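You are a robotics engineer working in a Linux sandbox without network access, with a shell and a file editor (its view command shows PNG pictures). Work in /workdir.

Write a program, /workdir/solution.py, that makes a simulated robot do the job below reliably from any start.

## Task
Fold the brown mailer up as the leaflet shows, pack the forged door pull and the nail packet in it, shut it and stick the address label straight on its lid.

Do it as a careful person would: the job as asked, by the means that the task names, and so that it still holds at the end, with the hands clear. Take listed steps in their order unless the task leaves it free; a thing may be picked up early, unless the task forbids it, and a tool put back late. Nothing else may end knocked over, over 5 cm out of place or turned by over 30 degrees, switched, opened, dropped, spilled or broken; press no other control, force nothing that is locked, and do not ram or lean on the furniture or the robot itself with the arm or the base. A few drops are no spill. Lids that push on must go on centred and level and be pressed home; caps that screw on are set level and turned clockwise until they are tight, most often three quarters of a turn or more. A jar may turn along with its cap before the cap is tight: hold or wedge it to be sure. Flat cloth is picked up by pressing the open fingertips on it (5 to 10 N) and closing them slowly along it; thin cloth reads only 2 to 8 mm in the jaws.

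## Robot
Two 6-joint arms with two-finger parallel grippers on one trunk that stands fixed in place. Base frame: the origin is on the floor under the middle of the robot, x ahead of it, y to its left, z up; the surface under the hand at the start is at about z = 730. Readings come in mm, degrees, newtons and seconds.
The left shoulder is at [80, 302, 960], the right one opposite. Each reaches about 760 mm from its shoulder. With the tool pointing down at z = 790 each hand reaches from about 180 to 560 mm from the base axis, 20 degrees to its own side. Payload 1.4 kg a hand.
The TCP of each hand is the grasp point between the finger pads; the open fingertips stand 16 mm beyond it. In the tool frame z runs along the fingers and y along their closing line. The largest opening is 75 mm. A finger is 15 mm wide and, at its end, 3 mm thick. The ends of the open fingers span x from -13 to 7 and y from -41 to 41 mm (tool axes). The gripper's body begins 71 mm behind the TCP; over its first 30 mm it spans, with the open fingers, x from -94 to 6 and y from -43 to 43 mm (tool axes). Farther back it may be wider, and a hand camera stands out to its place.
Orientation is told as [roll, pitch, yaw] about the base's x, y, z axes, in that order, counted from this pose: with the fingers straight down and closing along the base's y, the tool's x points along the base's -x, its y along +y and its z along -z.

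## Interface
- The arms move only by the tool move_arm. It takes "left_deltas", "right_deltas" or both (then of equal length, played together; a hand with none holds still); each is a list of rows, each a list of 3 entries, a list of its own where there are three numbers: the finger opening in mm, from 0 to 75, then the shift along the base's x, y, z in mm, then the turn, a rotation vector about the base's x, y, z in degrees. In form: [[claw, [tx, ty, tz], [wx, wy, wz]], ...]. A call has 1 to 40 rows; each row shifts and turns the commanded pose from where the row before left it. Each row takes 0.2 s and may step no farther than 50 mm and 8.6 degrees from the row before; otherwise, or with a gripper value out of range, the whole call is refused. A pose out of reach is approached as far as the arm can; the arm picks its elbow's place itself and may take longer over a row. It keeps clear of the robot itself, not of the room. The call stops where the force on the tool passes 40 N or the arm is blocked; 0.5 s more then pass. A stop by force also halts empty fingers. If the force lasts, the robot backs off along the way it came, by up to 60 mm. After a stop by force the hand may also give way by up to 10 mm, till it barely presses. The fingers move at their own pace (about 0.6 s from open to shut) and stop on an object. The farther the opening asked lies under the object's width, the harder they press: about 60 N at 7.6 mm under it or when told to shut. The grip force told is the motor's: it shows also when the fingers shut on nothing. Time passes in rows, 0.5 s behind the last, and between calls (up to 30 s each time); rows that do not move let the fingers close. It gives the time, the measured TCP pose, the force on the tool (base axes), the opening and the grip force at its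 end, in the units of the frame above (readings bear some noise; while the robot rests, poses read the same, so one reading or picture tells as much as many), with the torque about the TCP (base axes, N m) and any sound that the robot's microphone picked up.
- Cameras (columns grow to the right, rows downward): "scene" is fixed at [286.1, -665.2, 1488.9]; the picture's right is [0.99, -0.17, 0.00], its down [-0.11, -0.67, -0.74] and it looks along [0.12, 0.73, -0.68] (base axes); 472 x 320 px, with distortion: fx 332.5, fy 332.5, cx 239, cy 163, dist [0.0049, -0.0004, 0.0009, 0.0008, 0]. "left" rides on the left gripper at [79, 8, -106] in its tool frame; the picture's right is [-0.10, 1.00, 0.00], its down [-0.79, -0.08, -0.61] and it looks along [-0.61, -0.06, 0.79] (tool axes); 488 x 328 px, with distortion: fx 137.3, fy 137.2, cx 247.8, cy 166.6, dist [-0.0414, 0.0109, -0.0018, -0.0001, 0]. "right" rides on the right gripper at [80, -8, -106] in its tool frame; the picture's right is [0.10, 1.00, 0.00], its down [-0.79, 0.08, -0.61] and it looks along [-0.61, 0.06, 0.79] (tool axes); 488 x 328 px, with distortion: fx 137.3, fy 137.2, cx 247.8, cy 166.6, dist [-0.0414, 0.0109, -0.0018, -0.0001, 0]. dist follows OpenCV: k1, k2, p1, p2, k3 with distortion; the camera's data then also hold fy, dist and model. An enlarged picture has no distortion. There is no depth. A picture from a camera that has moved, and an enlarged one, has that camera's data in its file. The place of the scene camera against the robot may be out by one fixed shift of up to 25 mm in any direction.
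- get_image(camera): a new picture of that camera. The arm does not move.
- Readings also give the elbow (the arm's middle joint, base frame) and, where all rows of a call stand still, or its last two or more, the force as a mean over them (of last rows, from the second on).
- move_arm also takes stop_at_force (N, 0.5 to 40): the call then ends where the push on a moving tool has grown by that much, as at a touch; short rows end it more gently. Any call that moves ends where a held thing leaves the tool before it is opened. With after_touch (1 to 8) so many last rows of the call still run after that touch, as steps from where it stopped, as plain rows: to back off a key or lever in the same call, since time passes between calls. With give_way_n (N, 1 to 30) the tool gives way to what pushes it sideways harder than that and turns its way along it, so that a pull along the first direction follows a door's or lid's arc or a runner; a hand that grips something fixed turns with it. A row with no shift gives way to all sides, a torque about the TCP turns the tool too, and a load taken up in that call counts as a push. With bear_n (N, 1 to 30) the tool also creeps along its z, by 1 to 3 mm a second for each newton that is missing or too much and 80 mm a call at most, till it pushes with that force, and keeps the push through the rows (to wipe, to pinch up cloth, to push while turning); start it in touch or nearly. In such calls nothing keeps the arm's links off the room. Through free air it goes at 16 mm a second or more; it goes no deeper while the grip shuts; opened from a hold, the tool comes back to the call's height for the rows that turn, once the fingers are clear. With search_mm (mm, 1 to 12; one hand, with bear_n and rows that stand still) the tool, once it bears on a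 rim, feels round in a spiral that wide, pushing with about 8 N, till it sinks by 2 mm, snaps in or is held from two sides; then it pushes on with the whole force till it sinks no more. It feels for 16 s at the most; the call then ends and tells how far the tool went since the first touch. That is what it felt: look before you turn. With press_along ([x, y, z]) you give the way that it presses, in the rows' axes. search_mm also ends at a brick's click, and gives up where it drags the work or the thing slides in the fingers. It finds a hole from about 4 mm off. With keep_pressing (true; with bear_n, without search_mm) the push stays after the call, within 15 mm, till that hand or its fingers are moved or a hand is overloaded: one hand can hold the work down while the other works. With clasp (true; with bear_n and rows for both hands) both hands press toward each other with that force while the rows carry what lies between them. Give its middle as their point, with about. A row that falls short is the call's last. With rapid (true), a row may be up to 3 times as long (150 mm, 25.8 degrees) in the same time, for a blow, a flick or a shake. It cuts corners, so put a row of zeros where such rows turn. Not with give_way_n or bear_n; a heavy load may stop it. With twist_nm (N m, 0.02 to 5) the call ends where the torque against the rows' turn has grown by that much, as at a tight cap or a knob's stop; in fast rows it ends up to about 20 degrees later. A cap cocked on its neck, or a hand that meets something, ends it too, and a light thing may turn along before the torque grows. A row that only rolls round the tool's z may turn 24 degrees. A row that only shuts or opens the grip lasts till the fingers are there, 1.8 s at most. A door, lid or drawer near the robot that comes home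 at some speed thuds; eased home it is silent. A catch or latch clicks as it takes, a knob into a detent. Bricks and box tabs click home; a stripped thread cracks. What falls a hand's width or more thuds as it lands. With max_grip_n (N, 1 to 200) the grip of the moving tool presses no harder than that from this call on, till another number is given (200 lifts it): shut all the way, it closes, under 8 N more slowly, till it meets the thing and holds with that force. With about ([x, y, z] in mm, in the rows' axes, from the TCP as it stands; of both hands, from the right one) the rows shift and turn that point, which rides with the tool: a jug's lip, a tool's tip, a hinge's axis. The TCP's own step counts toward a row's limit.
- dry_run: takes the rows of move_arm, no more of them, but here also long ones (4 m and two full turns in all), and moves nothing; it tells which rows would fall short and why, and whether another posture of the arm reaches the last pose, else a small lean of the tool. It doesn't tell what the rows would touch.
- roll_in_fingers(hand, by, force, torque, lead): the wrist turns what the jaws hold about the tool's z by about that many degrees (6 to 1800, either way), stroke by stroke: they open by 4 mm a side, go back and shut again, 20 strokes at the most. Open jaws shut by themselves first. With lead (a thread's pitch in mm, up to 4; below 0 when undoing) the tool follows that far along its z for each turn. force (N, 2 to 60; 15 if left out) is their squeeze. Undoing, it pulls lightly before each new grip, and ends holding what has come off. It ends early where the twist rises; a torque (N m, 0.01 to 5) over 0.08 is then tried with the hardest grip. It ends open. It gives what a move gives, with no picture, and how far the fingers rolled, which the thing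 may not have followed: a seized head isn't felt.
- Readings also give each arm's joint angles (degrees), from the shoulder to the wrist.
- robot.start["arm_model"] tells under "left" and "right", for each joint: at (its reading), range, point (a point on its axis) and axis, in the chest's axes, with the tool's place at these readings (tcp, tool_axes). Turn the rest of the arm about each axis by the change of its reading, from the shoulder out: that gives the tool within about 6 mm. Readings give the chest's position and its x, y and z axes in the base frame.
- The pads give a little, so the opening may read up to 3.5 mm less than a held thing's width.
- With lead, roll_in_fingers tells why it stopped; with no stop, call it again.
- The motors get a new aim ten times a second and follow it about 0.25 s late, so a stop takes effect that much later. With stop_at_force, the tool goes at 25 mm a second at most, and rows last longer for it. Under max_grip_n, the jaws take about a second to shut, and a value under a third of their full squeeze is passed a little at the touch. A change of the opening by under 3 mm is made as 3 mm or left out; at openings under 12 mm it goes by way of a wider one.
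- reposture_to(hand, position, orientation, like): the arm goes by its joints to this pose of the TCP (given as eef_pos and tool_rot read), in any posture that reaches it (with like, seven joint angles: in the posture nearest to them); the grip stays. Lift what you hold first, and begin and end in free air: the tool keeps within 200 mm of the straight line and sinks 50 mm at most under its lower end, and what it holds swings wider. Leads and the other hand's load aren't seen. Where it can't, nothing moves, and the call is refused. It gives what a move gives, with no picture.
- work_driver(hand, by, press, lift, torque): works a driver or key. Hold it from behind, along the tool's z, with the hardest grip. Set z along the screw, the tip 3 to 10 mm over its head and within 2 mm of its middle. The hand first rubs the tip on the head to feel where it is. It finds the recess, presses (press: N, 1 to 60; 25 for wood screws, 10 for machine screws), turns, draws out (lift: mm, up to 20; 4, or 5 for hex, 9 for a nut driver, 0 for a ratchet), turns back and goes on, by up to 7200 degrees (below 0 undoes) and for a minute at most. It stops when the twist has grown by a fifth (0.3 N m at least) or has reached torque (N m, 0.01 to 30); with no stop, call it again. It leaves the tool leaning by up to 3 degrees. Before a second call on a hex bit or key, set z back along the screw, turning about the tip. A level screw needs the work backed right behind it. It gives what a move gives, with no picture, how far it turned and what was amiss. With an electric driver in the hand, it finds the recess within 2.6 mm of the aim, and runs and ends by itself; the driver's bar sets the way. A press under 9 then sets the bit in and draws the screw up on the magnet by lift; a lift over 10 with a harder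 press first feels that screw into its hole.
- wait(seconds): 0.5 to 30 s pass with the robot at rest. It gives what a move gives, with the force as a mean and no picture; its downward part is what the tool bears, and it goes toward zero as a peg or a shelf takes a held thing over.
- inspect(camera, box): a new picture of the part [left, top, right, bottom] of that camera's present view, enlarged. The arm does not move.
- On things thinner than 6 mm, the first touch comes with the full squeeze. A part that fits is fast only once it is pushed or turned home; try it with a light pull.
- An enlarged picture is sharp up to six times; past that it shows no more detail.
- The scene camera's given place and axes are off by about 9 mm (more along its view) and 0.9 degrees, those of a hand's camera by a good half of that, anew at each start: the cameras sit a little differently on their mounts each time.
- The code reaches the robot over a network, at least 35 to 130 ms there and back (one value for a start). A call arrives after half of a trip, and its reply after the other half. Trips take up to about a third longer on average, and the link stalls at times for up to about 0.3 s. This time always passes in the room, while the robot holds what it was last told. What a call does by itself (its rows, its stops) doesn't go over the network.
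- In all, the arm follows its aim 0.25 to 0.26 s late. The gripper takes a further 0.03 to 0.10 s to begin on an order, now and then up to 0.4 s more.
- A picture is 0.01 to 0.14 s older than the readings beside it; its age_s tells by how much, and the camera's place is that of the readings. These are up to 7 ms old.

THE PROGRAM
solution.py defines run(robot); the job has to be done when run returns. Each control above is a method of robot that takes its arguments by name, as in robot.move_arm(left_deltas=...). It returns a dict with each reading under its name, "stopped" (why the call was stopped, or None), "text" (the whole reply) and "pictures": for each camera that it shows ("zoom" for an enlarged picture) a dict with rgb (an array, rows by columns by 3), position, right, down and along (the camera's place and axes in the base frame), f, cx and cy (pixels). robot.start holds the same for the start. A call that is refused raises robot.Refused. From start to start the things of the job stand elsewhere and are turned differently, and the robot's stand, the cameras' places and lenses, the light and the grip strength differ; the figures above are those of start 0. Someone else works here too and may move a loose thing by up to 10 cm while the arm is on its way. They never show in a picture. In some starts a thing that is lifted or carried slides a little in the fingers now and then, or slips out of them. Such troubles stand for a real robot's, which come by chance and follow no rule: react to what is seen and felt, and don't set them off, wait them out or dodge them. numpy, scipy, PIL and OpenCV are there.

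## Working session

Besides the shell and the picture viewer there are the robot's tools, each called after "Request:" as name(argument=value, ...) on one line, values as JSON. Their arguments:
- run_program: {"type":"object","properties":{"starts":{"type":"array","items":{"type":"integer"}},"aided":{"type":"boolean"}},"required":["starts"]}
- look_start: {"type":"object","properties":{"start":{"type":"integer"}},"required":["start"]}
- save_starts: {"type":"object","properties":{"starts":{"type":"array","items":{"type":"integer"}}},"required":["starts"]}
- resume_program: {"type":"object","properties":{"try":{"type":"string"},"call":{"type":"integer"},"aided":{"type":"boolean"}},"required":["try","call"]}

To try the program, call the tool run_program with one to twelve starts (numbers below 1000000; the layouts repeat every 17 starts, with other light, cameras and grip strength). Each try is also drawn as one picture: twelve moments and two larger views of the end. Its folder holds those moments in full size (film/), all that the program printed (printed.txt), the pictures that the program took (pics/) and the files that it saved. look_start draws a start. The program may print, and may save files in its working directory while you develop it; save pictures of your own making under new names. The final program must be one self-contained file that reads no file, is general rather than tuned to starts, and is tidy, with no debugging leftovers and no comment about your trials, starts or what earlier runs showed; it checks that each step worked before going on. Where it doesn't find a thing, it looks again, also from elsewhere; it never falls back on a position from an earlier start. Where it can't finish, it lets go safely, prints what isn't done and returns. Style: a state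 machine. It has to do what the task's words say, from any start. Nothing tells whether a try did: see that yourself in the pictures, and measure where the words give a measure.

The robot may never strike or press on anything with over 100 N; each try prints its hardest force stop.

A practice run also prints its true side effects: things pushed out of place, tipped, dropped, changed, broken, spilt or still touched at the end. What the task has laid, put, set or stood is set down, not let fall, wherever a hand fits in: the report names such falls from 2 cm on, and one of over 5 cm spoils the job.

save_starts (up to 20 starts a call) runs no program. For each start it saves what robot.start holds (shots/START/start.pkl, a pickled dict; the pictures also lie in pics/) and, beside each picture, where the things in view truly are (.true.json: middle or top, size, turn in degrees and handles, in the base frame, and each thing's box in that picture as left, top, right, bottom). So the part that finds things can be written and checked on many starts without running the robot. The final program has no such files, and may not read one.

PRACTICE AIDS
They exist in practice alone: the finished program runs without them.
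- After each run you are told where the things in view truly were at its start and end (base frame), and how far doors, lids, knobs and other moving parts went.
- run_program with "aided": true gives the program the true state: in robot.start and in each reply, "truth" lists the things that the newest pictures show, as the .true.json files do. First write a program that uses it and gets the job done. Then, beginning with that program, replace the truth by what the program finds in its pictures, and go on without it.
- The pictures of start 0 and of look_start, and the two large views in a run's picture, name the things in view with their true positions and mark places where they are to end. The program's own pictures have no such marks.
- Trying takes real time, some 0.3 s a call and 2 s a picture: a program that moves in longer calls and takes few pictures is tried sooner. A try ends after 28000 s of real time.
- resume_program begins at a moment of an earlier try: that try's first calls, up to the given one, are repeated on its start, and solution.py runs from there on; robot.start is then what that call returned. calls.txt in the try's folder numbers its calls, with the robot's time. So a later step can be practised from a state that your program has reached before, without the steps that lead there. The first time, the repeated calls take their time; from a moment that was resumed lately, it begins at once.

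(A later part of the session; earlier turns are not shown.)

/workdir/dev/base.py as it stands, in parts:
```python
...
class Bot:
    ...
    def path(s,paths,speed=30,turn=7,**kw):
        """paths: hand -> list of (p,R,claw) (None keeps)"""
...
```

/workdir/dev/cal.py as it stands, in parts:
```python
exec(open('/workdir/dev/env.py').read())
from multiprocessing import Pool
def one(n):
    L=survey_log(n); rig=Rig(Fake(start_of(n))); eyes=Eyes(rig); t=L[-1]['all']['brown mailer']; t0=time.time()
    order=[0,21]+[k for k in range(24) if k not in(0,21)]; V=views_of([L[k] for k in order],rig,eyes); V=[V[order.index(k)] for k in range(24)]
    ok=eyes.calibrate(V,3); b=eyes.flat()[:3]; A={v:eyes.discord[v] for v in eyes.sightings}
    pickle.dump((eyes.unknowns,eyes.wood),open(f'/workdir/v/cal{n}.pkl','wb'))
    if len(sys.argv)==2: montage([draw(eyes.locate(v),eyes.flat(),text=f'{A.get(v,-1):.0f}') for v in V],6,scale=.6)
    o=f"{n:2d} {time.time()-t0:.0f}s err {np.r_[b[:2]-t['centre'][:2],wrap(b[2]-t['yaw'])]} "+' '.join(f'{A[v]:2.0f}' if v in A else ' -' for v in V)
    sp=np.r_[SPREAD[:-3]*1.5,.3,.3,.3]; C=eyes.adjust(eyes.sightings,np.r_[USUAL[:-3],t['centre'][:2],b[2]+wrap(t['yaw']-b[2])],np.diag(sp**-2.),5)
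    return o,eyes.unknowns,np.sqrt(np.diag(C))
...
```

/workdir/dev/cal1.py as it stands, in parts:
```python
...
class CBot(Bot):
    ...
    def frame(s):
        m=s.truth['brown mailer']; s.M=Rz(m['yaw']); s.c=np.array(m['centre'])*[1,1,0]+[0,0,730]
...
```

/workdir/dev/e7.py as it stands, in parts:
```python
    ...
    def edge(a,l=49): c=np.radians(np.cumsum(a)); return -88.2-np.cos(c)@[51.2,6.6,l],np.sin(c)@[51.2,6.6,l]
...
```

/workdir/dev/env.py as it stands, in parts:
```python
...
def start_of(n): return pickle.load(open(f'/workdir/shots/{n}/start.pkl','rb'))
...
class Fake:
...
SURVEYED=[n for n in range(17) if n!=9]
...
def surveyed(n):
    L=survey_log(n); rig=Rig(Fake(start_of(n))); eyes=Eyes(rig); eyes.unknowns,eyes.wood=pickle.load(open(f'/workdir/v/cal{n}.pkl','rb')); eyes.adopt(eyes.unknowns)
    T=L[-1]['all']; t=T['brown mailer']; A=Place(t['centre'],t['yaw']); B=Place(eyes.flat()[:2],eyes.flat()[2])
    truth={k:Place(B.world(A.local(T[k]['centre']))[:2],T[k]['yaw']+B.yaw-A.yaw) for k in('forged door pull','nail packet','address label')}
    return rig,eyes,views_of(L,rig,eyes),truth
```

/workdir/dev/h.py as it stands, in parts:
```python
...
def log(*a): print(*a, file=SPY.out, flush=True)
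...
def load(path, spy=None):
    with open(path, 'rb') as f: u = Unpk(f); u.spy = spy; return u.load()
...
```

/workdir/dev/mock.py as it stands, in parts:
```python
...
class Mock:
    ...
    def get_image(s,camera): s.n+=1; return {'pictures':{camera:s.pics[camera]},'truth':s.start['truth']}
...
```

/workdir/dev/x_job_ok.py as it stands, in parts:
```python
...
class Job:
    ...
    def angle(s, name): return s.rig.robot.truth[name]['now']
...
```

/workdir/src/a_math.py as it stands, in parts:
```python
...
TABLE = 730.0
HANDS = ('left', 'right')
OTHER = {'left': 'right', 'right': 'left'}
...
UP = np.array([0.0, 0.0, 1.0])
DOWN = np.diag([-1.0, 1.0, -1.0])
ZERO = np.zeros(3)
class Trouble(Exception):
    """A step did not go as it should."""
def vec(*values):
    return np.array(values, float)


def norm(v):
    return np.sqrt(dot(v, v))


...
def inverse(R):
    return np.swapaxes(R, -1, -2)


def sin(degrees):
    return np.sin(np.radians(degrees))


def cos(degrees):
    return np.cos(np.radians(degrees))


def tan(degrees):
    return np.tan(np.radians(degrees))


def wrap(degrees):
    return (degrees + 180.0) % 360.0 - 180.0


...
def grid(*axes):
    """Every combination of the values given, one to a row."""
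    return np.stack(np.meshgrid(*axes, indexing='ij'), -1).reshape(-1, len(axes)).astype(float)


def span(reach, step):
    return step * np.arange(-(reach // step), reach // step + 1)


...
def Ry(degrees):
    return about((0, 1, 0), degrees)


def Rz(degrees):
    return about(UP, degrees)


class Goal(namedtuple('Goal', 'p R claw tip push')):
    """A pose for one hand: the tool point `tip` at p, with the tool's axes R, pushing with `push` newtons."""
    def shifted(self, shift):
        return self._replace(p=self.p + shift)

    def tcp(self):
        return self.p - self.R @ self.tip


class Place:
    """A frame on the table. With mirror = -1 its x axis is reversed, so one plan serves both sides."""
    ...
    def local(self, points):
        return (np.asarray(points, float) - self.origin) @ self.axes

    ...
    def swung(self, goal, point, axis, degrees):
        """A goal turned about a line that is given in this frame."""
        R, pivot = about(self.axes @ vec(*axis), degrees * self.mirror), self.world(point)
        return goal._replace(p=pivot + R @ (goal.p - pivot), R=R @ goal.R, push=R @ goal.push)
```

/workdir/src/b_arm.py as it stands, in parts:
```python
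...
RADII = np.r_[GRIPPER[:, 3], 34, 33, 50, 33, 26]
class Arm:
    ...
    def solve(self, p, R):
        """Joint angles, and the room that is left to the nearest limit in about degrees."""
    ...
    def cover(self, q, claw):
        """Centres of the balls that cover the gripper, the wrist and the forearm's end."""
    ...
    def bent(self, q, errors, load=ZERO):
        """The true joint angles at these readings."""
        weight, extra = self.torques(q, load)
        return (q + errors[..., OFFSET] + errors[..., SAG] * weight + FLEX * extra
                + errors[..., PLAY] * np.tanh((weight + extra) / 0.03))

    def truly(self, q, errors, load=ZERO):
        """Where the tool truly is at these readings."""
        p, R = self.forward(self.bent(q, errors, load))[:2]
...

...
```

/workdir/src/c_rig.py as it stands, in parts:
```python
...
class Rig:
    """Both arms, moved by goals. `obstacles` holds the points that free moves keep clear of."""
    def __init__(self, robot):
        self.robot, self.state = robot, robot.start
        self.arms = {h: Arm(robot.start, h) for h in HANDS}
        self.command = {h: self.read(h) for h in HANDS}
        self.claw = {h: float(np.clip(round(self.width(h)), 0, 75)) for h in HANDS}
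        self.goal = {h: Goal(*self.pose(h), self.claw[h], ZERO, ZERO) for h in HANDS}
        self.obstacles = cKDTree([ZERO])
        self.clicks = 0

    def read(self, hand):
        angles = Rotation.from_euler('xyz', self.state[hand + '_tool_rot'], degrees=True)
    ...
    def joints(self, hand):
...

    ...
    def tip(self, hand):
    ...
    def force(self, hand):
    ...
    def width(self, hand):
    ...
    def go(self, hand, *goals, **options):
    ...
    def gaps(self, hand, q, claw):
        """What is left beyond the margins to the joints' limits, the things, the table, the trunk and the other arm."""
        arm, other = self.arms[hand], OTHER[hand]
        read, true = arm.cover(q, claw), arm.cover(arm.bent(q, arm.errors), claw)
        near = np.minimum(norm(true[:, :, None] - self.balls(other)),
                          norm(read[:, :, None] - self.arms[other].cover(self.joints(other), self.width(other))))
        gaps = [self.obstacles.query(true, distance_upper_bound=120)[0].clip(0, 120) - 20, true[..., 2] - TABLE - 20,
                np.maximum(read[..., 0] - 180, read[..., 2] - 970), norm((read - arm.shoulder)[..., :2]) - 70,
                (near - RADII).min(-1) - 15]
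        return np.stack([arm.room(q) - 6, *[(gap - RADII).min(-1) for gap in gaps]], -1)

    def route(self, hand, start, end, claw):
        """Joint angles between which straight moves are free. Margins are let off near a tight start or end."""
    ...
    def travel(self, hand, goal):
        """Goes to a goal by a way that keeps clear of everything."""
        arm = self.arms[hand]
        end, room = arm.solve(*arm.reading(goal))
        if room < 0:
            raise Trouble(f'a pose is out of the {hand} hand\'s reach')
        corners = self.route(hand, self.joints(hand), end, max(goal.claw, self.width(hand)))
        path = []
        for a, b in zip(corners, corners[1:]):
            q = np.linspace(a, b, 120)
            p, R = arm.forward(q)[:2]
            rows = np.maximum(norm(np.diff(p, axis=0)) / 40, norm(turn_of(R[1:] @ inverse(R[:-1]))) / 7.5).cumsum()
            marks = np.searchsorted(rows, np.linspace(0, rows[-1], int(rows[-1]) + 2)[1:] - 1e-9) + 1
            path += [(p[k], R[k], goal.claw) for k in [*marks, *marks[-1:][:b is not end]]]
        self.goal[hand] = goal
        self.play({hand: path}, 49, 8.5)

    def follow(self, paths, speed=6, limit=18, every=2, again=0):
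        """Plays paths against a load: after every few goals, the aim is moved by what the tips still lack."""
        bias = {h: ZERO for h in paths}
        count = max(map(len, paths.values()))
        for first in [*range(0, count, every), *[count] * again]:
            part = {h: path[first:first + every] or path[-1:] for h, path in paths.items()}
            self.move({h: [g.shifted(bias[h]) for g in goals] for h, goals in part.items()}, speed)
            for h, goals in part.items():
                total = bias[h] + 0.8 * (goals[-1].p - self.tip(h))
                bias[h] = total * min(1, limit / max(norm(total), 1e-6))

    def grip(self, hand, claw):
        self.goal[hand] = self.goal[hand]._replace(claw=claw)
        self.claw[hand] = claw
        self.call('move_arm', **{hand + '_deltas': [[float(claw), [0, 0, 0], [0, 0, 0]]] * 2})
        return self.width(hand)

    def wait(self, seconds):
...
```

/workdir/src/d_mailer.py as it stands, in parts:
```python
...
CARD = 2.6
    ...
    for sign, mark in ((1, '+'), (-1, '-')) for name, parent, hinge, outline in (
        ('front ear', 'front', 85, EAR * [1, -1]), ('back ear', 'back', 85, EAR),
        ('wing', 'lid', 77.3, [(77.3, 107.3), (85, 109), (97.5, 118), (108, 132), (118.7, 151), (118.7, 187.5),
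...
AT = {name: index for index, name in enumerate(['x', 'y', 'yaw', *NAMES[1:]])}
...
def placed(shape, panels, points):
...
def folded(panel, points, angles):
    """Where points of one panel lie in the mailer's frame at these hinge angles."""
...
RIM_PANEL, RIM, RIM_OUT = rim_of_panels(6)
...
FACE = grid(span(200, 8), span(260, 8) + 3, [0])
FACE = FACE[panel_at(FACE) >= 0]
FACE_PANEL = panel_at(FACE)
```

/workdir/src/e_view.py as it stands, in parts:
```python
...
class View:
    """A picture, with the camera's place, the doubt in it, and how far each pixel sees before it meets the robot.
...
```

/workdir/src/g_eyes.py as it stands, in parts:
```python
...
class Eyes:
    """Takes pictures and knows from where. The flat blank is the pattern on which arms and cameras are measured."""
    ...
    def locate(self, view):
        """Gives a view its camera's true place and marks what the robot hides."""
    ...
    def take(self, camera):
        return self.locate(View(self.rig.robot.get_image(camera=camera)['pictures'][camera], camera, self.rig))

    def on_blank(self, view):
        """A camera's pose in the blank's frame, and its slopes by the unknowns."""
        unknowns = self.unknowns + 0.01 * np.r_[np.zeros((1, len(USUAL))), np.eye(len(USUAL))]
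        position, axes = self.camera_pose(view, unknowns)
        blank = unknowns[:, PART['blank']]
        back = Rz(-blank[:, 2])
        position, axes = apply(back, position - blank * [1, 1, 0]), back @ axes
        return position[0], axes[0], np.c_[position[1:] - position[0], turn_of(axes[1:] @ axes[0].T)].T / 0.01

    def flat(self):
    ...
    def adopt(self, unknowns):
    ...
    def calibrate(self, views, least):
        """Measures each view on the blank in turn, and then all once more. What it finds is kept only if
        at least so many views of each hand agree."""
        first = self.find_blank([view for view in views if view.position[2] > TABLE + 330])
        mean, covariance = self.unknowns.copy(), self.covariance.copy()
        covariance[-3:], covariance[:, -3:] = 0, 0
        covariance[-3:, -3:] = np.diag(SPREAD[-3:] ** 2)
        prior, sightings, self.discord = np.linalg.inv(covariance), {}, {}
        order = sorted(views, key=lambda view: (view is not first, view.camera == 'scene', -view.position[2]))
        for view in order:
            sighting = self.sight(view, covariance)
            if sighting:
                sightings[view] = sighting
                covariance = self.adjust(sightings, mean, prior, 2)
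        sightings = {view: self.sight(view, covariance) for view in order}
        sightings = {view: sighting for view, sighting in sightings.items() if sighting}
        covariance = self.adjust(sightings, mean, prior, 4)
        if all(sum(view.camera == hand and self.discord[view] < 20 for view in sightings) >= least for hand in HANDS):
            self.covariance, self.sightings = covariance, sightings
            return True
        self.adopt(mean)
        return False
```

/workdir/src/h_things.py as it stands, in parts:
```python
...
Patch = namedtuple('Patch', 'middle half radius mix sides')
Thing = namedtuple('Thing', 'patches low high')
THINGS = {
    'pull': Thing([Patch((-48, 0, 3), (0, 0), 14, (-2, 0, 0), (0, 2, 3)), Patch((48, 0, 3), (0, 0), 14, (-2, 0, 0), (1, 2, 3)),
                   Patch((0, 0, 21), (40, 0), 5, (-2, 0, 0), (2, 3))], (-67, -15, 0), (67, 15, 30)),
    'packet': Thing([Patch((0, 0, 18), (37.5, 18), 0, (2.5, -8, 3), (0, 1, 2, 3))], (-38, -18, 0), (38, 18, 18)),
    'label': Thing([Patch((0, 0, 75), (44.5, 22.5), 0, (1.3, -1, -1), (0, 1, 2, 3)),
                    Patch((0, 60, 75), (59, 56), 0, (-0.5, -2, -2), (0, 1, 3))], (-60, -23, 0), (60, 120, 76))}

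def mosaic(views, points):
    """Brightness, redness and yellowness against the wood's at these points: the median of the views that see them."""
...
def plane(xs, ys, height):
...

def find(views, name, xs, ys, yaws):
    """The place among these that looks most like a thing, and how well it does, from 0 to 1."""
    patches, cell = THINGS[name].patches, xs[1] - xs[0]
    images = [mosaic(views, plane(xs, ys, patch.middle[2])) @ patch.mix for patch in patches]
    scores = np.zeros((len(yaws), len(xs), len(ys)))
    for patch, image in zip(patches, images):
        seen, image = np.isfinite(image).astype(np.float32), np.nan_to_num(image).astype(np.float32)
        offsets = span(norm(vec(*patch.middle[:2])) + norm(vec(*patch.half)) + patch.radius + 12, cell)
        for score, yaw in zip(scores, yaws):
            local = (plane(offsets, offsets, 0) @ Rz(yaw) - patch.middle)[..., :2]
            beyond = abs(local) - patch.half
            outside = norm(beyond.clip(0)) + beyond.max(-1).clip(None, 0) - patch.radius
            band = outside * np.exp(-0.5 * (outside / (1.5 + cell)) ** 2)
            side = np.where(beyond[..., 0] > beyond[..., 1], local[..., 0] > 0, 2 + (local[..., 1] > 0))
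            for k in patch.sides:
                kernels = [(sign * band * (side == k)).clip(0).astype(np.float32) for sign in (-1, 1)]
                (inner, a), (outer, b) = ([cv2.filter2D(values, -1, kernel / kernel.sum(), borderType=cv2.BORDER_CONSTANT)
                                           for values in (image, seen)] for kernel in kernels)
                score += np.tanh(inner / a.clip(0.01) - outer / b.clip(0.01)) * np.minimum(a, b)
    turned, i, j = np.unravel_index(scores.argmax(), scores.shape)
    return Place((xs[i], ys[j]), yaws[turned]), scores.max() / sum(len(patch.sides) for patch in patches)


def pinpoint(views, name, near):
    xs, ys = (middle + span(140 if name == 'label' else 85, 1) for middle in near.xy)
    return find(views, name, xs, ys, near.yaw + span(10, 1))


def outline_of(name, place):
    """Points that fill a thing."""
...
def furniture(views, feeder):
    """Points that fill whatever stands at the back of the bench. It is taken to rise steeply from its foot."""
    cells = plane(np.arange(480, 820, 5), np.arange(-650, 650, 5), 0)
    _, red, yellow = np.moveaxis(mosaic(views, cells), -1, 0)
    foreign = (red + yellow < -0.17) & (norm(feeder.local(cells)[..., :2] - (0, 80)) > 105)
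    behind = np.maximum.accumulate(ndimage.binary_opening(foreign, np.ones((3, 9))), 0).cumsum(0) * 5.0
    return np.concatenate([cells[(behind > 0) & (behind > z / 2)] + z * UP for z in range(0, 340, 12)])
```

View /workdir/v/m.png

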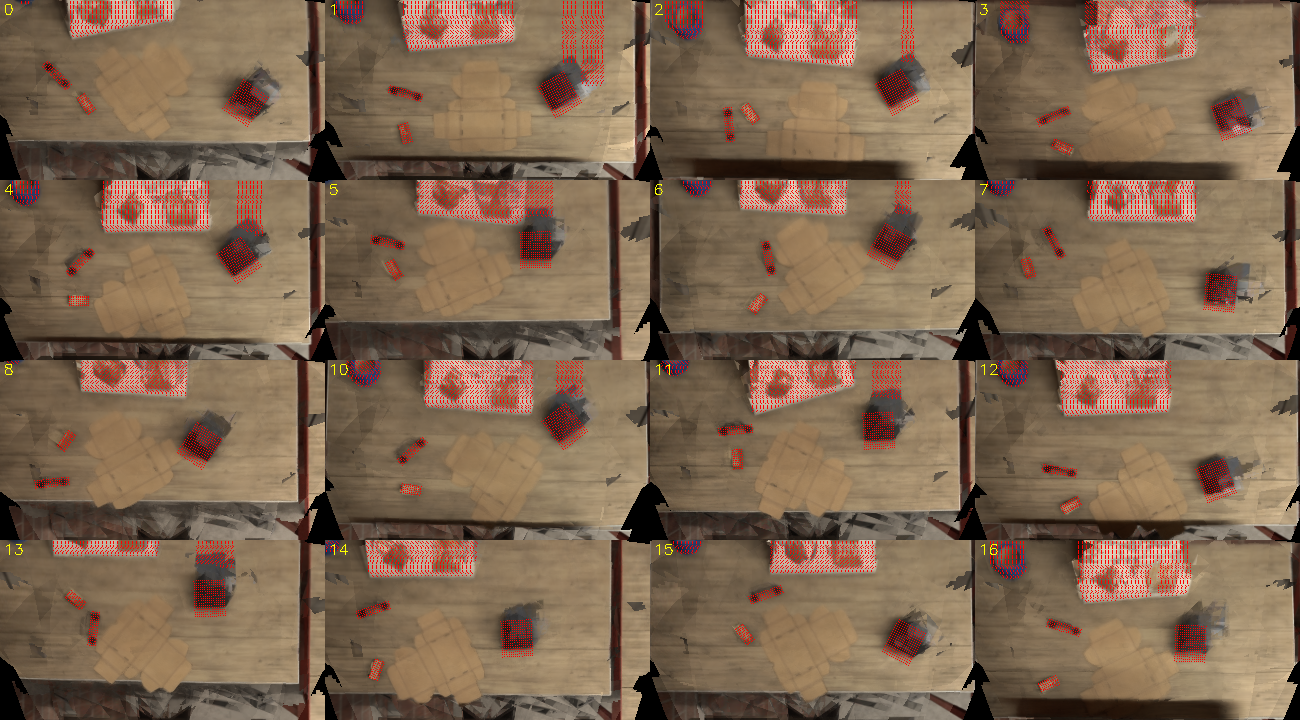

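```bash
cd /workdir && sed -i 's/- (0, 80)) > 105)/- (0, 85)) > 150)/' src/h_things.py && cat > src/i_poses.py <<'E'


# ---------------------------------------------------------------- poses of the hands on the mailer

# All of them take the mailer's place P. On a side, they are given for +x; the place's mirror gives the other.

def arc(hinge, sense, radius, angle, off=0.0):
    """The point (across, up) that lies `off` the outer face of a panel, which is raised by `angle` about its hinge."""
    return (hinge + sense * (radius * cos(angle) + off * sin(angle)),
            CARD / 2 + radius * sin(angle) - off * cos(angle))


def poke(P, y, z, lean, push=0, x=0):
    """Shut fingers on the middle line, leaning along it."""
    return P.goal((x, y, z), lean=(0, lean), push=(0, 0, -push))


def tuck_edge(P, y, z, lean, claw, push=ZERO):
    """The outer one of the open fingers at the tuck flap's edge."""
    return P.goal((0, y, z), lean=(0, lean), claw=claw, finger=(0, 1), push=push)


def lid_raised(P, angle, length, pull=0):
    """The grip on the tuck flap that holds the back wall and the lid stretched out at this angle."""
    end = max(45, angle + 5)
    return P.goal((0, 54 + 153 * cos(angle) + length * cos(end), CARD / 2 + 153 * sin(angle) + length * sin(end)),
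                  lean=(0, 90 - end), push=(0, pull * cos(angle), pull * sin(angle)))


def on_wall(P, sense, radius, angle, lean, x=0):
    """Shut fingers on the outer face of the front (-1) or back (1) wall."""
    return poke(P, *arc(54 * sense, sense, radius, angle, 3.5), sense * lean, x=x)


def clamp(P, z=14, claw=0, push=0, wall=90, x=-40, lean=-25, cam=180):
    """The jaws astride the front wall, z up from its hinge."""
    return P.goal((x + (z - 14) * tan(lean), -54 - z * cos(wall), z), lean=(lean, wall - 90), cam=cam, claw=claw,
                  push=(0, 0, -push))


def on_ear(P, wall, stand, angle, radius=38):
    """Shut fingers on the outer face of an ear, whose wall stands at `stand` degrees."""
    sense, height = (-1, 14) if wall == 'front' else (1, np.interp(angle, (10, 90, 145), (20, 15, 8)))
    at = folded(wall + ' ear+', (85 + radius, sense * (54 + height), -4), {wall: stand, wall + ' ear+': angle})
    return by_ear(P, wall, at)


def by_ear(P, wall, at):
    return P.goal(at, lean=(40, -22), cam=-120) if wall == 'front' else P.goal(at, lean=(32, -20), cam=-150)


def on_side(P, x, z, lean, claw=0, toward=-24):
    """The inner finger on a side flap."""
    return P.goal((x, -14, z), lean=(lean, toward), cam=-90, claw=claw, finger=(-1, 0))


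def astride_side(P, z, claw, push=0):
    return P.goal((85, -10, z), lean=(0, -22), cam=-90, claw=claw, push=(0, 0, -push))


def on_side_top(P, z, push=0):
    return P.goal((80, -3, z), lean=(22, 0), claw=40, push=(0, 0, -push))


def with_lid(P, goal, lid):
    """A goal that is given for an upright lid, with the lid leaning forward by `lid` degrees."""
    return P.swung(goal, (0, 54, 52.3), (1, 0, 0), lid)


def wing_grip(P, lid, wing, claw, out=0):
    goal = P.goal((99 + out, 54, 112), lean=(38, 0), claw=claw)
    return with_lid(P, P.swung(goal, (77.3, 54, 0), (0, 0, -1), wing), lid)


def wing_clip(P, lid, x, claw, behind):
    """The jaws astride both the lid and its folded wing."""
    return with_lid(P, P.goal((x, 54 + behind - claw / 2, 114), lean=(40, 0), claw=claw), lid)


def tuck_grip(P, lid, tuck, claw, out=0, aside=0):
    goal = P.goal((30 + aside + out * sin(40), 54, 175 + out * cos(40)), lean=(40, 0), claw=claw)
    return with_lid(P, P.swung(goal, (0, 54, 156.8), (1, 0, 0), tuck), lid)


def on_tuck(P, lid, tuck, off=0, lean=35):
    """Open jaws over the fold between lid and tuck flap: one finger on the flap's face, the other on the lid."""
    angles, claw = {'back': 90, 'lid': lid, 'tuck': tuck}, 38
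    near = folded('tuck', (0, 233.5, -CARD / 2 - off), angles)
    far = folded('lid', grid([0], np.arange(150, 210), [-5]), angles)
    rise = (far[abs(norm(far - near) - claw).argmin()] - near)[2]
    tilt = max(10, np.degrees(np.arcsin(np.clip(rise / claw, 0, 1)))) if lid > 56 else 10
    return P.goal(near, lean=(lean, -tilt), claw=claw, finger=(0, -1))


def on_lid(P, lid, push=0):
    return P.goal(folded('lid', (0, 172, -5), {'back': 90, 'lid': lid}), lean=(30, -18), claw=50, finger=(0, 1),
                  push=(0, 0, -push))


def backstop(P, y, z, push=0):
    """Shut fingers on the table behind the back wall."""
    return P.goal((10, y, z), lean=(-35, 10), cam=180, push=(0, 0, -push))


# The farthest poses of each stage, in pairs that are taken together: of the hand that works, and of the other.

def wall_poses(P):
    hold = poke(P, 5, 2, -20)
    return [(hold, tuck_edge(P, 262, 0, 10, 36)), (hold, tuck_edge(P, 262, 7, 38, 50)), (hold, lid_raised(P, 90, 20)),
            (hold, tuck_edge(P, 238, 6, 45, 50)), (hold, poke(P, 200, 50, 52)), (hold, poke(P, 100, 14, 55)),
            (poke(P, -130, 30, -50, x=24), poke(P, 170, 90, 10)), (poke(P, -115, 7, -50, x=24), poke(P, 170, 3, 10)),
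            (on_wall(P, -1, 43, 160, 22, 24), poke(P, 15, 2, 40, x=24)),
            (poke(P, -58, 0, -32), on_wall(P, 1, 43, 160, 22))]


def side_poses(P):
    work = [on_ear(P, wall, 90, angle) for wall in ('front', 'back') for angle in (-50, 45, 145)]
    work += [on_side(P, 215, 45, 45, 0, -12), on_side(P, 205, 12, 50, 0, -12), on_side(P, 172, 10, 55, 0, -12),
             on_side(P, 92, 85, 50), on_side(P, 60, 18, 0, 50), astride_side(P, 70, 40), on_side_top(P, 55)]
    return [(goal, clamp(P, 80 if k == 0 else 14)) for k, goal in enumerate(work)]


def wing_poses(P):
    work = [wing_grip(P, 0, 0, 44, 60), *[wing_grip(P, -4, wing, 0) for wing in (0, 60, 118)],
            wing_grip(P, -4, 68, 24, 36), wing_clip(P, 0, 44, 28, 2), wing_clip(P, 0, 135, 40, 9)]
    return [(goal, clamp(P, 28)) for goal in work]


def tuck_poses(P):
    work = [tuck_grip(P, 0, 0, 44, aside=90), tuck_grip(P, 0, 0, 0), tuck_grip(P, -15, 95, 0),
            tuck_grip(P, -10, 55, 24, 60)]
    return [(goal, clamp(P, 28)) for goal in work]


def shut_poses(P):
    return [(on_tuck(P, -8, 55, 25, 25), clamp(P, 100, x=-160)), (on_tuck(P, 52, 74), backstop(P, 85, 40)),
            (on_tuck(P, 60, 114), backstop(P, 66, 0)), (on_lid(P, 90), backstop(P, 66, 0))]
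E
cat > src/j_plan.py <<'E'


# ---------------------------------------------------------------- where to work

# A stage's poses, the yaw that suits it, and the hand that works, with the place's mirror at 1.
Stage = namedtuple('Stage', 'poses yaw hand')
STAGES = {'walls': Stage(wall_poses, -180, 'left'), 'side': Stage(side_poses, -90, 'right'),
          'wing': Stage(wing_poses, -90, 'right'), 'tuck': Stage(tuck_poses, -90, 'right'),
          'shut': Stage(shut_poses, -90, 'right')}


def hands_of(stage, mirror):
    hand = STAGES[stage].hand
    return (hand, OTHER[hand])[::mirror]


def carried(places, points):
    """Points given for the mailer at the origin, with the mailer at each of these places (x, y, yaw)."""
    return points @ inverse(Rz(places[..., 2])) + places[..., None, :] * [1, 1, 0]


def poses_at(places, goals):
    return (carried(places, np.array([goal.tcp() for goal in goals])),
            Rz(places[:, None, 2]) @ np.array([goal.R for goal in goals]))


def posture(arm, p, R, claw=40):
    """The leeway that an arm has from its limits and from the trunk in these poses, and the balls that cover it."""
    q, room = arm.solve(p, R)
    read = 2 * q - arm.bent(q, arm.errors)
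    balls = arm.cover(read, claw)
    trunk = (np.maximum(balls[..., 0] - 165, balls[..., 2] - 960) - RADII).min(-1)
    return np.minimum(np.minimum(room, arm.room(read)) - 3, trunk / 2), arm.cover(q, claw)


def apart(balls, others):
    return (norm(balls[..., :, None, :] - others[..., None, :, :]) - RADII[:, None] - RADII).min((-1, -2))


def clearance(tree, points, radii=0):
    return (tree.query(points, distance_upper_bound=85)[0].clip(0, 85) - radii).min(-1)


def rim_of(shape):
    return placed(np.r_[0, 0, 0, shape[3:]], RIM_PANEL[::3], RIM[::3])


def assess(rig, stage, mirror, shape, places, trees):
    """The arms' least leeway through a stage at each place, and how far it all keeps from each tree's points."""
    pairs = STAGES[stage].poses(Place(ZERO, 0, mirror))
    leeways, balls = zip(*[posture(rig.arms[hand], *poses_at(places, goals))
                           for hand, goals in zip(hands_of(stage, mirror), zip(*pairs))])
    rim = carried(places, rim_of(shape))
    return (np.min(leeways, (0, 2)), apart(*balls).min(1),
            [np.minimum(clearance(tree, rim), clearance(tree, np.concatenate(balls, 1), RADII).min(1)) for tree in trees])


def stations(rig, stage, mirror, shape, fixed, loose):
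    """Places for a stage, the present one first; the merit of each; and which loose things are in its way."""
    usual = vec(380, 40, STAGES[stage].yaw if mirror > 0 else 180 - STAGES[stage].yaw)
    places = usual + grid(np.arange(-60, 61, 20), np.arange(-180, 241, 20), span(48, 8))
    pairs = STAGES[stage].poses(Place(ZERO, 0, mirror))
    for hand, goals in zip(hands_of(stage, mirror), zip(*pairs)):
        places = places[rig.arms[hand].solve(*poses_at(places, goals))[1].min(1) > 2]
    places = np.r_[[shape[:3]], places[clearance(fixed, carried(places, rim_of(shape))) > 8]]
    leeway, gap, (free, *others) = assess(rig, stage, mirror, shape, places, [fixed, *loose.values()])
    blocked = {name: room < 12 for name, room in zip(loose, others)}
    odd = np.hypot(norm((places - usual)[:, :2]) / 60, wrap(places - usual)[:, 2] / 12)
    far = np.hypot(norm((places - shape[:3])[:, :2]) / 150, wrap(places - shape[:3])[:, 2] / 45)
    merit = (np.minimum(np.minimum(leeway, (free - 8) / 2), 10) + gap.clip(None, 8) / 2 - odd - far
             - 3 * sum(blocked.values()))
    return places, merit, blocked, (leeway, gap, free)
E
cat > /tmp/q.py <<'E'
exec(open('/workdir/dev/env.py').read())
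from multiprocessing import Pool
def one(n):
    rig=Rig(Fake(start_of(n))); eyes=Eyes(rig); eyes.adopt(pickle.load(open(f'/workdir/v/cal{n}.pkl','rb'))[0]); F,W=pickle.load(open(f'/workdir/v/map{n}.pkl','rb')); W={k:Place(*v) for k,v in W.items()}
    F=F[norm(W['label'].local(F)[:,:2]-(0,85))>150]; F=F[F[:,1]>-230]
    fixed=cKDTree(np.r_[F,outline_of('label',W['label'])]); loose={k:cKDTree(outline_of(k,W[k])) for k in('pull','packet')}
    shape=eyes.flat(); o=f'{n:2d}'; t0=time.time()
    def plan(stage,ms,**ang):
        nonlocal o
        for k,v in ang.items():
            for nm in AT:
                if nm.rstrip('+-')==k or nm==k: shape[AT[nm]]=v
        R=[(m,)+stations(rig,stage,m,shape,fixed,loose) for m in ms]; m,pl,me,bl,ex=max(R,key=lambda r:r[2].max()); k=me.argmax(); k=0 if me[0]>me[k]-2 else k
        shape[:3]=pl[k]; hit=[b for b in bl if bl[b][k]]; o+=f" {stage[:2]}{m:+d} {'=' if k==0 else pl[k].astype(int)}"+'/'.join(f'{e[k]:.0f}' for e in ex)+''.join(' '+h.upper() for h in hit)
        for h in hit: del loose[h]
    plan('walls',(1,-1)); plan('side',(-1,),front=90,back=90); plan('side',(1,),**{'outer-':90,'top-':90,'inner-':90,'front ear-':90,'back ear-':90}); loose={}
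    plan('wing',(-1,),outer=90,top=90,inner=90,**{'front ear':90,'back ear':90}); plan('wing',(1,)); plan('tuck',(1,-1),wing=95); plan('shut',(1,-1))
    return o+f' {time.time()-t0:.0f}s'
for r in Pool(2).map(one,SURVEYED): print(r.replace('  ',' ').replace('  ',' '))
E
OMP_NUM_THREADS=1 python3 /tmp/q.py 2>&1 | tail -18
```

```text
 0 wa-1 [380 60 360]10/-4/35 PACKET si-1 [400 40 270]11/18/35 si+1 [420 100 -90]19/18/28 wi-1 =19/-5/35 wi+1 =14/-5/35 tu+1 =13/7/35 sh+1 [380 40 -90]20/37/35 19s
 1 wa-1 [320 40 360]10/-4/35 PACKET si-1 [420 40 254]15/18/35 si+1 [440 160 -90]20/18/30 wi-1 [380 40 270]29/-5/35 wi+1 =31/-5/35 tu+1 [420 60 -90]10/7/35 sh+1 [380 40 -90]20/37/35 26s
 2 wa-1 [320 0 360]11/-4/35 PACKET si-1 [420 40 270]20/18/35 si+1 [380 100 -82]11/15/34 wi-1 =26/-5/35 wi+1 =31/-5/35 tu+1 =9/7/35 sh+1 [380 40 -90]20/37/35 33s
 3 wa-1 [320 20 360]13/-4/34 PULL si-1 [420 100 270]16/18/30 si+1 =22/18/34 wi-1 =19/-5/35 wi+1 =14/-5/35 tu+1 =12/7/35 sh+1 [380 40 -90]20/37/35 32s
 4 wa-1 [340 20 352]8/-4/35 si-1 [420 20 270]18/18/35 si+1 [440 100 -98]16/18/32 wi-1 [380 40 270]30/-5/35 wi+1 =35/-5/35 tu+1 [400 80 -90]10/7/35 sh+1 [380 40 -90]20/37/35 25s
 5 wa-1 [360 40 360]11/-4/31 si-1 [380 40 262]13/18/35 si+1 [380 220 -82]10/18/33 wi-1 [380 40 270]30/-5/35 wi+1 =36/-5/35 tu+1 [400 80 -90]10/7/35 sh+1 [380 40 -90]20/37/35 10s
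 6 wa+1 [ 320 -40 -180]12/-4/28 si-1 [ 360 -120 238]10/18/35 si+1 [380 80 -82]10/14/29 wi-1 =22/-5/35 wi+1 =32/-5/35 tu+1 =8/7/35 sh+1 [380 40 -90]20/37/35 15s
 7 wa-1 [360 40 360]11/-4/35 si-1 [400 40 270]10/18/35 si+1 [420 100 -90]20/18/34 wi-1 =19/-5/35 wi+1 =14/-5/35 tu+1 =13/7/35 sh+1 [380 40 -90]20/37/35 34s
 8 wa-1 [320 140 360]15/-4/31 PULL si-1 [380 120 262]11/18/31 si+1 [320 220 -58]-1/18/9 wi-1 [360 60 270]22/-5/35 wi+1 =27/-5/34 tu+1 [420 80 -90]11/7/35 sh+1 [380 60 -90]12/37/34 12s
10 wa-1 [340 0 360]9/-4/35 si-1 [380 -20 262]10/15/35 si+1 [380 60 -82]11/14/28 wi-1 =24/-5/35 wi+1 =33/-5/35 tu+1 [420 80 -90]10/7/35 sh+1 [380 40 -90]20/37/35 17s
11 wa+1 [ 320 0 -180]10/-4/34 si-1 [400 -20 262]19/18/35 si+1 [380 140 -82]11/18/29 wi-1 =17/-5/35 wi+1 =11/-5/35 tu+1 =10/7/35 sh+1 [380 40 -90]20/37/35 11s
12 wa-1 [380 80 352]11/-4/32 PULL si-1 [420 40 270]18/18/35 si+1 [420 120 -90]19/18/35 wi-1 =14/-5/35 wi+1 [380 40 -90]36/-5/35 tu+1 [420 80 -90]11/7/35 sh+1 [380 40 -90]20/37/35 29s
13 wa+1 [ 340 0 -188]10/-4/35 si-1 [360 -40 254]16/18/35 si+1 [400 140 -90]9/18/33 wi-1 [380 40 270]27/-5/35 wi+1 =36/-5/35 tu+1 [420 80 -98]10/7/35 sh+1 [380 40 -90]20/37/35 4s
14 wa-1 [320 200 360]9/-4/16 PACKET si-1 [420 180 270]19/18/35 si+1 [320 240 -66]4/18/-5 wi-1 [360 80 270]22/-5/28 wi+1 =27/-5/28 tu+1 [400 100 -90]10/7/35 sh+1 [380 60 -90]12/37/29 11s
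15 wa-1 [320 20 360]13/-4/35 si-1 [440 0 286]10/18/35 si+1 [420 80 -90]17/18/35 wi-1 =22/-5/35 wi+1 =25/-5/35 tu+1 =12/7/35 sh+1 [380 40 -90]20/37/35 27s
16 wa-1 [340 140 368]15/-4/30 PULL PACKET si-1 [420 80 270]19/18/35 si+1 [380 220 -82]10/18/34 wi-1 [380 60 270]26/-5/31 wi+1 =32/-5/35 tu+1 [420 80 -90]11/7/35 sh+1 [380 40 -90]20/37/35 15s
```

```bash
cd /workdir && sed -i 's/np.arange(-60, 61, 20), np.arange(-180, 241, 20), span(48, 8)/np.arange(-60, 81, 20), np.arange(-180, 361, 20), span(56, 8)/' src/j_plan.py && sed -i 's/map(one,SURVEYED)/map(one,[8,14])/' /tmp/q.py && OMP_NUM_THREADS=1 python3 /tmp/q.py 2>&1 | tail -18
```

```text
 8 wa-1 [320 140 360]15/-4/31 PULL si-1 [380 120 262]11/18/31 si+1 [320 220 -58]-1/18/9 wi-1 [360 60 270]22/-5/35 wi+1 =27/-5/34 tu+1 [420 80 -90]11/7/35 sh+1 [380 60 -90]12/37/34 13s
14 wa-1 [320 200 360]9/-4/16 PACKET si-1 [420 180 270]19/18/35 si+1 [320 240 -66]4/18/-5 wi-1 [360 80 270]22/-5/28 wi+1 =27/-5/28 tu+1 [400 100 -90]10/7/35 sh+1 [380 60 -90]12/37/29 12s
```

```bash
cd /workdir && cat > /tmp/r.py <<'E'
exec(open('/workdir/dev/env.py').read())
np.set_printoptions(precision=0)
n=14;rig=Rig(Fake(start_of(n))); F,W=pickle.load(open(f'/workdir/v/map{n}.pkl','rb')); T=cKDTree(outline_of('label',Place(*W['label'])))
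pairs=side_poses(Place(ZERO,0,1))
for pl in (vec(380,300,-90),vec(380,280,-106),vec(400,240,-120),vec(440,260,-120),vec(340,280,-74)):
    arm=rig.arms['right']; p,R=poses_at(pl[None],[a for a,b in pairs]); lee,balls=posture(arm,p,R); q,_=arm.solve(p,R); k=lee[0].argmin()
    l2,_=posture(rig.arms['left'],*poses_at(pl[None],[b for a,b in pairs]))
    print(pl,lee[0],'L',l2.min().round(),'clear',clearance(T,balls,RADII)[0].min().round(),q[0,k])
print(arm.range.T, arm.lengths)
E
python3 /tmp/r.py
```

```text
[380. 300. -90.] [ -2.  26.  26.  13.  10.   7.  42.  43.  44.  36. -26. -35. -26.] L 1.0 clear 25.0 [ 61.  80.  14.  75. 109.  59.]
[ 380.  280. -106.] [-21.   5.  14.  -2.  -7.  -9.   1.   2.   6.  11. -24. -30.  -4.] L -12.0 clear 22.0 [ 63.  80.  14.  82. 112.  78.]
[ 400.  240. -120.] [-19.   2.   8. -14. -21. -21. -19. -18. -11.   5. -17. -21.  15.] L -18.0 clear 35.0 [ 61.  79.  14.  87. 112.  91.]
[ 440.  260. -120.] [  1.  10.  10. -13. -18. -19.   1.   2.  10.  24. -42. -46. -12.] L -19.0 clear 21.0 [ 59.  80.  14.  86. 112.  89.]
[340. 280. -74.] [  4.  32.  25.  16.  26.  21.  46.  41.  38.  43.   2. -10. -15.] L 22.0 clear 18.0 [ 57.  81.  14.  70.  74. -47.]
[[-148.  -88.    2.  -88.    2. -118.]
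 [ 173.  118.  175.   88.  178.  118.]] (np.float64(20.0384630149121), np.float64(263.98456394266697), np.float64(252.2463874865208), np.float64(73.97424752805242))
```

```bash
cd /workdir && python3 - <<'E'
p='/workdir/src/i_poses.py'; s=open(p).read()
s=s.replace("return P.goal((85, -10, z), lean=(0, -22), cam=-90, claw=claw, push=(0, 0, -push))","return P.goal((85, -10, z), lean=(np.interp(z, (25, 65), (0, 20)), -22), cam=-90, claw=claw, push=(0, 0, -push))")
s=s.replace("return P.goal((80, -3, z), lean=(22, 0), claw=40","return P.goal((81, -3, z), lean=(32, -8), claw=40")
s=s.replace("astride_side(P, 70, 40), on_side_top(P, 55)]","astride_side(P, 25, 40), astride_side(P, 68, 40),\n             on_side_top(P, 55)]")
open(p,'w').write(s)
E
OMP_NUM_THREADS=1 python3 /tmp/q.py 2>&1 | tail -18; python3 - <<'E'
import pickle
L=pickle.load(open('/workdir/runs/073_start4/log.pkl','rb'))[-1]['all']
print({k:(v.get('now'),) for k,v in L.items() if 'now' in v}); print([k for k in L if 'now' not in L[k]]); print(L['lid'])
E
```

```text
 8 wa-1 [320 140 360]15/-4/31 PULL si-1 [380 120 262]11/30/31 si+1 [320 260 -66]10/30/20 wi-1 [360 60 270]22/-5/35 wi+1 =27/-5/34 tu+1 [420 80 -90]11/7/35 sh+1 [380 60 -90]12/37/34 13s
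14 wa-1 [320 200 360]9/-4/16 PACKET si-1 [420 180 270]19/30/35 si+1 [340 260 -74]3/30/6 wi-1 [360 80 270]22/-5/28 wi+1 =27/-5/28 tu+1 [400 100 -90]10/7/35 sh+1 [380 60 -90]12/37/29 12s
{'left front ear': (-0.0,), 'front wall': (0.0,), 'left outer wall': (-0.0,), 'left wall top': (0.0,), 'left inner wall': (0.0,), 'left back ear': (0.0,), 'back wall': (-0.0,), 'right front ear': (-0.0,), 'right outer wall': (-0.0,), 'left lid wing': (0.0,), 'lid': (-0.0,), 'right lid wing': (0.0,), 'tuck flap': (-0.0,), 'right back ear': (0.0,), 'right wall top': (0.0,), 'right inner wall': (0.0,)}
['brown mailer', 'forged door pull', 'inside', 'nail packet', 'address label', 'label feeder']
{'name': 'brown mailer lid', 'centre': [307.0, 170.0, 731.0], 'moves': 'turns', 'axis': [0.92, 0.39, 0.0], 'pivot': [328.0, 122.0, 731.0], 'now': -0.0, 'shut_open': [90.0, 0.0]}
```

```bash
cd /workdir && python3 - <<'E'
def sub(p,*pairs):
    p='/workdir/'+p; s=open(p).read()
    for a,b in pairs:
        assert a in s,(p,a); s=s.replace(a,b)
    open(p,'w').write(s)
sub('src/c_rig.py',
("""        self.clicks = 0

""","""        self.cargo = {h: np.zeros((0, 3)) for h in HANDS}
        self.bias = {h: ZERO for h in HANDS}
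        self.clicks = 0

"""),
("""`obstacles` holds the points that free moves keep clear of.\"\"\"""","""`obstacles` holds the points that free moves keep clear of, and `cargo` those
    of what a hand carries, in its tool's frame.\"\"\""""),
("""        return np.stack([arm.room(q) - 6, *[(gap - RADII).min(-1) for gap in gaps]], -1)
""","""        p, R = arm.truly(q, arm.errors)
        cargo = p[:, None] + np.r_[[ZERO], self.cargo[hand]] @ inverse(R)
        load = np.minimum(self.obstacles.query(cargo, distance_upper_bound=120)[0], cargo[..., 2] - TABLE).min(-1)
        return np.stack([arm.room(q) - 6, load - 15, *[(gap - RADII).min(-1) for gap in gaps]], -1)
"""),
("""        corners = self.route(hand, self.joints(hand), end, max(goal.claw, self.width(hand)))
""","""        claw = max(goal.claw, self.width(hand))
        if self.gaps(hand, end[None], claw)[0, -1] < -30:
            raise Trouble(f'the {OTHER[hand]} arm is in the way')
        corners = self.route(hand, self.joints(hand), end, claw)
"""))
s=open('/workdir/src/c_rig.py').read(); a=s.index("    def follow("); b=s.index("    def grip(")
s=s[:a]+'''    def follow(self, hand, path, speed=6, limit=18, every=2, again=0, pause=0, onward=False):
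        """Plays a path against a load: after every few goals, the aim is moved by what the tip still lacks.
        A path that goes onward from the last one keeps what that had gathered."""
        bias = self.bias[hand] if onward else ZERO
        for first in [*range(0, len(path), every), *[len(path)] * again]:
            part = path[first:first + every] or path[-1:]
            self.go(hand, *[goal.shifted(bias) for goal in part], speed=speed)
            if pause:
                self.wait(pause)
            self.bias[hand] = bias
            bias = bias + 0.75 * (part[-1].p - self.tip(hand))
            bias = bias * min(1, limit / max(norm(bias), 1e-6))

    def touch(self, hand, goal, force):
        """Lowers a hand from just above a goal till it bears on something; gives how far under the goal it aims."""
        self.go(hand, goal.shifted(7 * UP), speed=3)
        free, depth = self.force(hand)[2], -3.0
        while depth < 14:
            self.go(hand, goal.shifted(-depth * UP), speed=3)
            lack = force - self.force(hand)[2] + min(free, 4)
            if lack <= 0 and self.force(hand)[2] > 5:
                return depth
            depth += np.clip(1 + lack / 4, 1.5, 2.5)
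        raise Trouble('no surface under the fingers')

'''+s[b:]
open('/workdir/src/c_rig.py','w').write(s)
sub('src/g_eyes.py',
("""    def on_blank(self, view):""","""    def vantage(self, hand, target, far, side, high=55):
        \"\"\"A free pose from which a hand's camera sees a point, from about this azimuth and elevation.\"\"\"
        arm = self.rig.arms[hand]
        options = grid(span(90, 15), span(24, 8), span(180, 20), (1, 1.25))
        sight = Rz(side + options[:, 0]) @ Ry(90 - high - options[:, 1])
        R = sight @ Rz(options[:, 2]) @ DOWN @ Ry(14)
        p = target + far * options[:, 3:] * sight[..., 2] - R @ vec(80, 0, -106)
        q, room = arm.solve(p, R)
        cost = (norm(options[:, :2] / (30, 12)) + 6 * options[:, 3] + norm(q - self.rig.joints(hand)) / 150
                + (20 - room).clip(0) / 8)
        order = np.argsort(np.where(room > 10, cost, np.inf))[:min(400, (room > 10).sum())]
        free = order[self.rig.gaps(hand, q[order], 75).min(-1) > 3] if len(order) else order
        if not len(free):
            raise Trouble(f'no place for the {hand} hand to look from')
        return Goal(p[free[0]], R[free[0]], 75, ZERO, ZERO)

    def on_blank(self, view):"""),
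("""        return self.locate(View(self.rig.robot.get_image(camera=camera)['pictures'][camera], camera, self.rig))
""","""        view = View(self.rig.robot.get_image(camera=camera)['pictures'][camera], camera, self.rig)
        if camera in HANDS and norm(self.rig.force(camera)) > 12:
            view.load = self.rig.force(camera)
        return self.locate(view)
"""),
("self.covariance, self.sightings = covariance, sightings","self.covariance = covariance"))
sub('src/h_things.py',
("def find(views, name, xs, ys, yaws):","def find(views, name, xs, ys, yaws, floor=0):"),
("plane(xs, ys, patch.middle[2])","plane(xs, ys, floor + patch.middle[2])"),
("""def pinpoint(views, name, near):
    xs, ys = (middle + span(140 if name == 'label' else 85, 1) for middle in near.xy)
    return find(views, name, xs, ys, near.yaw + span(10, 1))
""","""def seek(views, name, middle, reach, floor=0):
    \"\"\"Searches a part of the bench for a thing; gives its place, or None.\"\"\"
    xs, ys = (at + span(far, 4) for at, far in zip(middle, reach))
    rough, score = find(views, name, xs, ys, np.arange(0, 360 if name == 'label' else 180, 7.5), floor)
    if score < THINGS[name].least:
        return None
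    xs, ys = (at + span(140 if name == 'label' else 85, 1) for at in rough.xy)
    return find(views, name, xs, ys, rough.yaw + span(8, 1), floor)[0]
"""),
("'patches low high')","'patches least low high')"),
("(2, 3))], (-67","(2, 3))], 0.45, (-67"),("(0, 1, 2, 3))], (-38","(0, 1, 2, 3))], 0.5, (-38"),("(0, 1, 3))], (-60","(0, 1, 3))], 0.38, (-60"))
open('/workdir/src/h_things.py','a').write('''

def near_edge(views):
    """The x at which the bench begins."""
    xs = np.arange(330, 130, -4)
    seen = mosaic(views, plane(xs, np.r_[-480:-200:8, 250:530:8], 0))
    wooden = (norm(seen[..., 1:]) < 0.05) & (abs(seen[..., 0] - seen[:5, :, 0].mean(0)) < 0.25)
    share = wooden.sum(1) / np.maximum(np.isfinite(seen[..., 0]).sum(1), 1)
    return xs[np.minimum.accumulate(share > 0.6 * share[:8].mean()).sum() - 1]
''')
s=open('/workdir/src/j_plan.py').read(); a=s.index("def stations(")
s=s[:a]+'''class Bench:
    """What stands on the bench, and where there is room to work."""

    def __init__(self, rig, views, places):
        self.rig, self.places, self.edge = rig, places, near_edge(views)
        self.furniture = furniture(views, places['label'])

    def fixed(self):
        return np.r_[self.furniture, outline_of('label', self.places['label'])]

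    def loose(self):
        return {name: outline_of(name, place) for name, place in self.places.items() if name != 'label'}

    def points(self, without=None):
        return np.concatenate([self.fixed(), *[points for name, points in self.loose().items() if name != without]])

    def stations(self, stage, mirror, shape):
        """Places for a stage, the present one first; the merit of each; and which loose things are in its way."""
        fixed, loose = cKDTree(self.fixed()), self.loose()
        usual = vec(380, 40, STAGES[stage].yaw if mirror > 0 else 180 - STAGES[stage].yaw)
        places = usual + grid(np.arange(-60, 81, 20), np.arange(-180, 281, 20), span(48, 8))
        pairs = STAGES[stage].poses(Place(ZERO, 0, mirror))
        for hand, goals in zip(hands_of(stage, mirror), zip(*pairs)):
            places = places[self.rig.arms[hand].solve(*poses_at(places, goals))[1].min(1) > 2]
        places = np.r_[[shape[:3]], places[clearance(fixed, carried(places, rim_of(shape))) > 8]]
        leeway, gap, (free, *others) = assess(self.rig, stage, mirror, shape, places,
                                              [fixed, *map(cKDTree, loose.values())])
        blocked = {name: room < 12 for name, room in zip(loose, others)}
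        footing = carried(places, grid((-60, 60), (-54, 54), [0]))[..., 0].min(1) - self.edge + 5
        odd = np.hypot(norm((places - usual)[:, :2]) / 60, wrap(places - usual)[:, 2] / 12)
        far = np.hypot(norm((places - shape[:3])[:, :2]) / 150, wrap(places - shape[:3])[:, 2] / 45)
        merit = np.min([leeway, (free - 8) / 2, footing], 0).clip(None, 10) + gap.clip(None, 8) / 2 - odd - far
        return places, merit - 3 * sum(blocked.values()), blocked

    def way(self, shape, end):
        """Two straight legs that take the mailer to a place, and the loose things that lie in their way."""
        start, rim = shape[:3], rim_of(shape)
        fixed, loose = cKDTree(self.fixed()), {name: cKDTree(points) for name, points in self.loose().items()}
        detours = grid(span(125, 25), span(175, 25), span(45, 15))
        vias = between(start, end).mean(0) + detours[np.argsort(norm(detours * (1, 1, 3)))]
        least = min(12, clearance(fixed, carried(np.stack([start, end]), rim)).min() - 3)
        vias = vias[(vias[:, 0] > max(self.edge + 40, 270)) & (clearance(fixed, carried(vias, rim)) > least)]
        ways = []
        for via in [end, *vias[:150]]:
            legs = between(start, via), between(via, end)
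            swept = carried(np.concatenate(legs), rim)
            if clearance(fixed, swept).min() > least:
                ways.append((legs, [name for name, tree in loose.items() if clearance(tree, swept[2:]).min() < 9]))
                if not ways[-1][1] or len(ways) > 25:
                    break
        if not ways:
            raise Trouble('no way to move the mailer')
        return min(ways, key=lambda way: len(way[1]))

    def parking(self, name, swept):
        """A place to the side for a loose thing, away from these points."""
        side = np.sign(self.places[name].xy[1])
        places = grid(np.arange(self.edge + 90, 520, 20), side * np.arange(400, 561, 20), [0])
        outline = carried(places, outline_of(name, Place(ZERO, 0))[::5])
        room = np.minimum(clearance(cKDTree(self.points(without=name)), outline), clearance(cKDTree(swept), outline))
        return Place(places[(room + abs(places[:, 1]) / 8 - abs(places[:, 0] - 360) / 30).argmax()], 0)


def between(start, end):
    """Places along the straight way from one to another."""
    step = np.r_[(end - start)[:2], wrap(end[2] - start[2])]
    return start + np.linspace(0, 1, int(norm(step / (12, 12, 3))) + 2)[:, None] * step
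'''
open('/workdir/src/j_plan.py','w').write(s)
E
cat > src/k_track.py <<'E'


# ---------------------------------------------------------------- keeping track of the mailer

class Tracker:
    """The mailer's shape as it was last seen."""

    def __init__(self, eyes):
        self.eyes, self.shape = eyes, eyes.flat()

    def look(self, expected, slide=8):
        views = [self.eyes.take(camera) for camera in (*HANDS, 'scene')]
        self.shape = self.estimate(views, expected, slide)
        return views

    def points(self):
        return placed(self.shape, FACE_PANEL, FACE)
E
cat > /tmp/q.py <<'E'
exec(open('/workdir/dev/env.py').read())
for n in SURVEYED:
    rig,eyes,V,T=surveyed(n); print(n,near_edge([v for v in V if v.camera!='scene']),end='; ')
E
OMP_NUM_THREADS=1 python3 /tmp/q.py 2>&1 | tail -18
```

```text
0 266; 1 202; 2 194; 3 250; 4 198; 5 266; 6 230; 7 218; 8 266; 10 198; 11 226; 12 206; 13 270; 14 210; 15 222; 16 202; 
```

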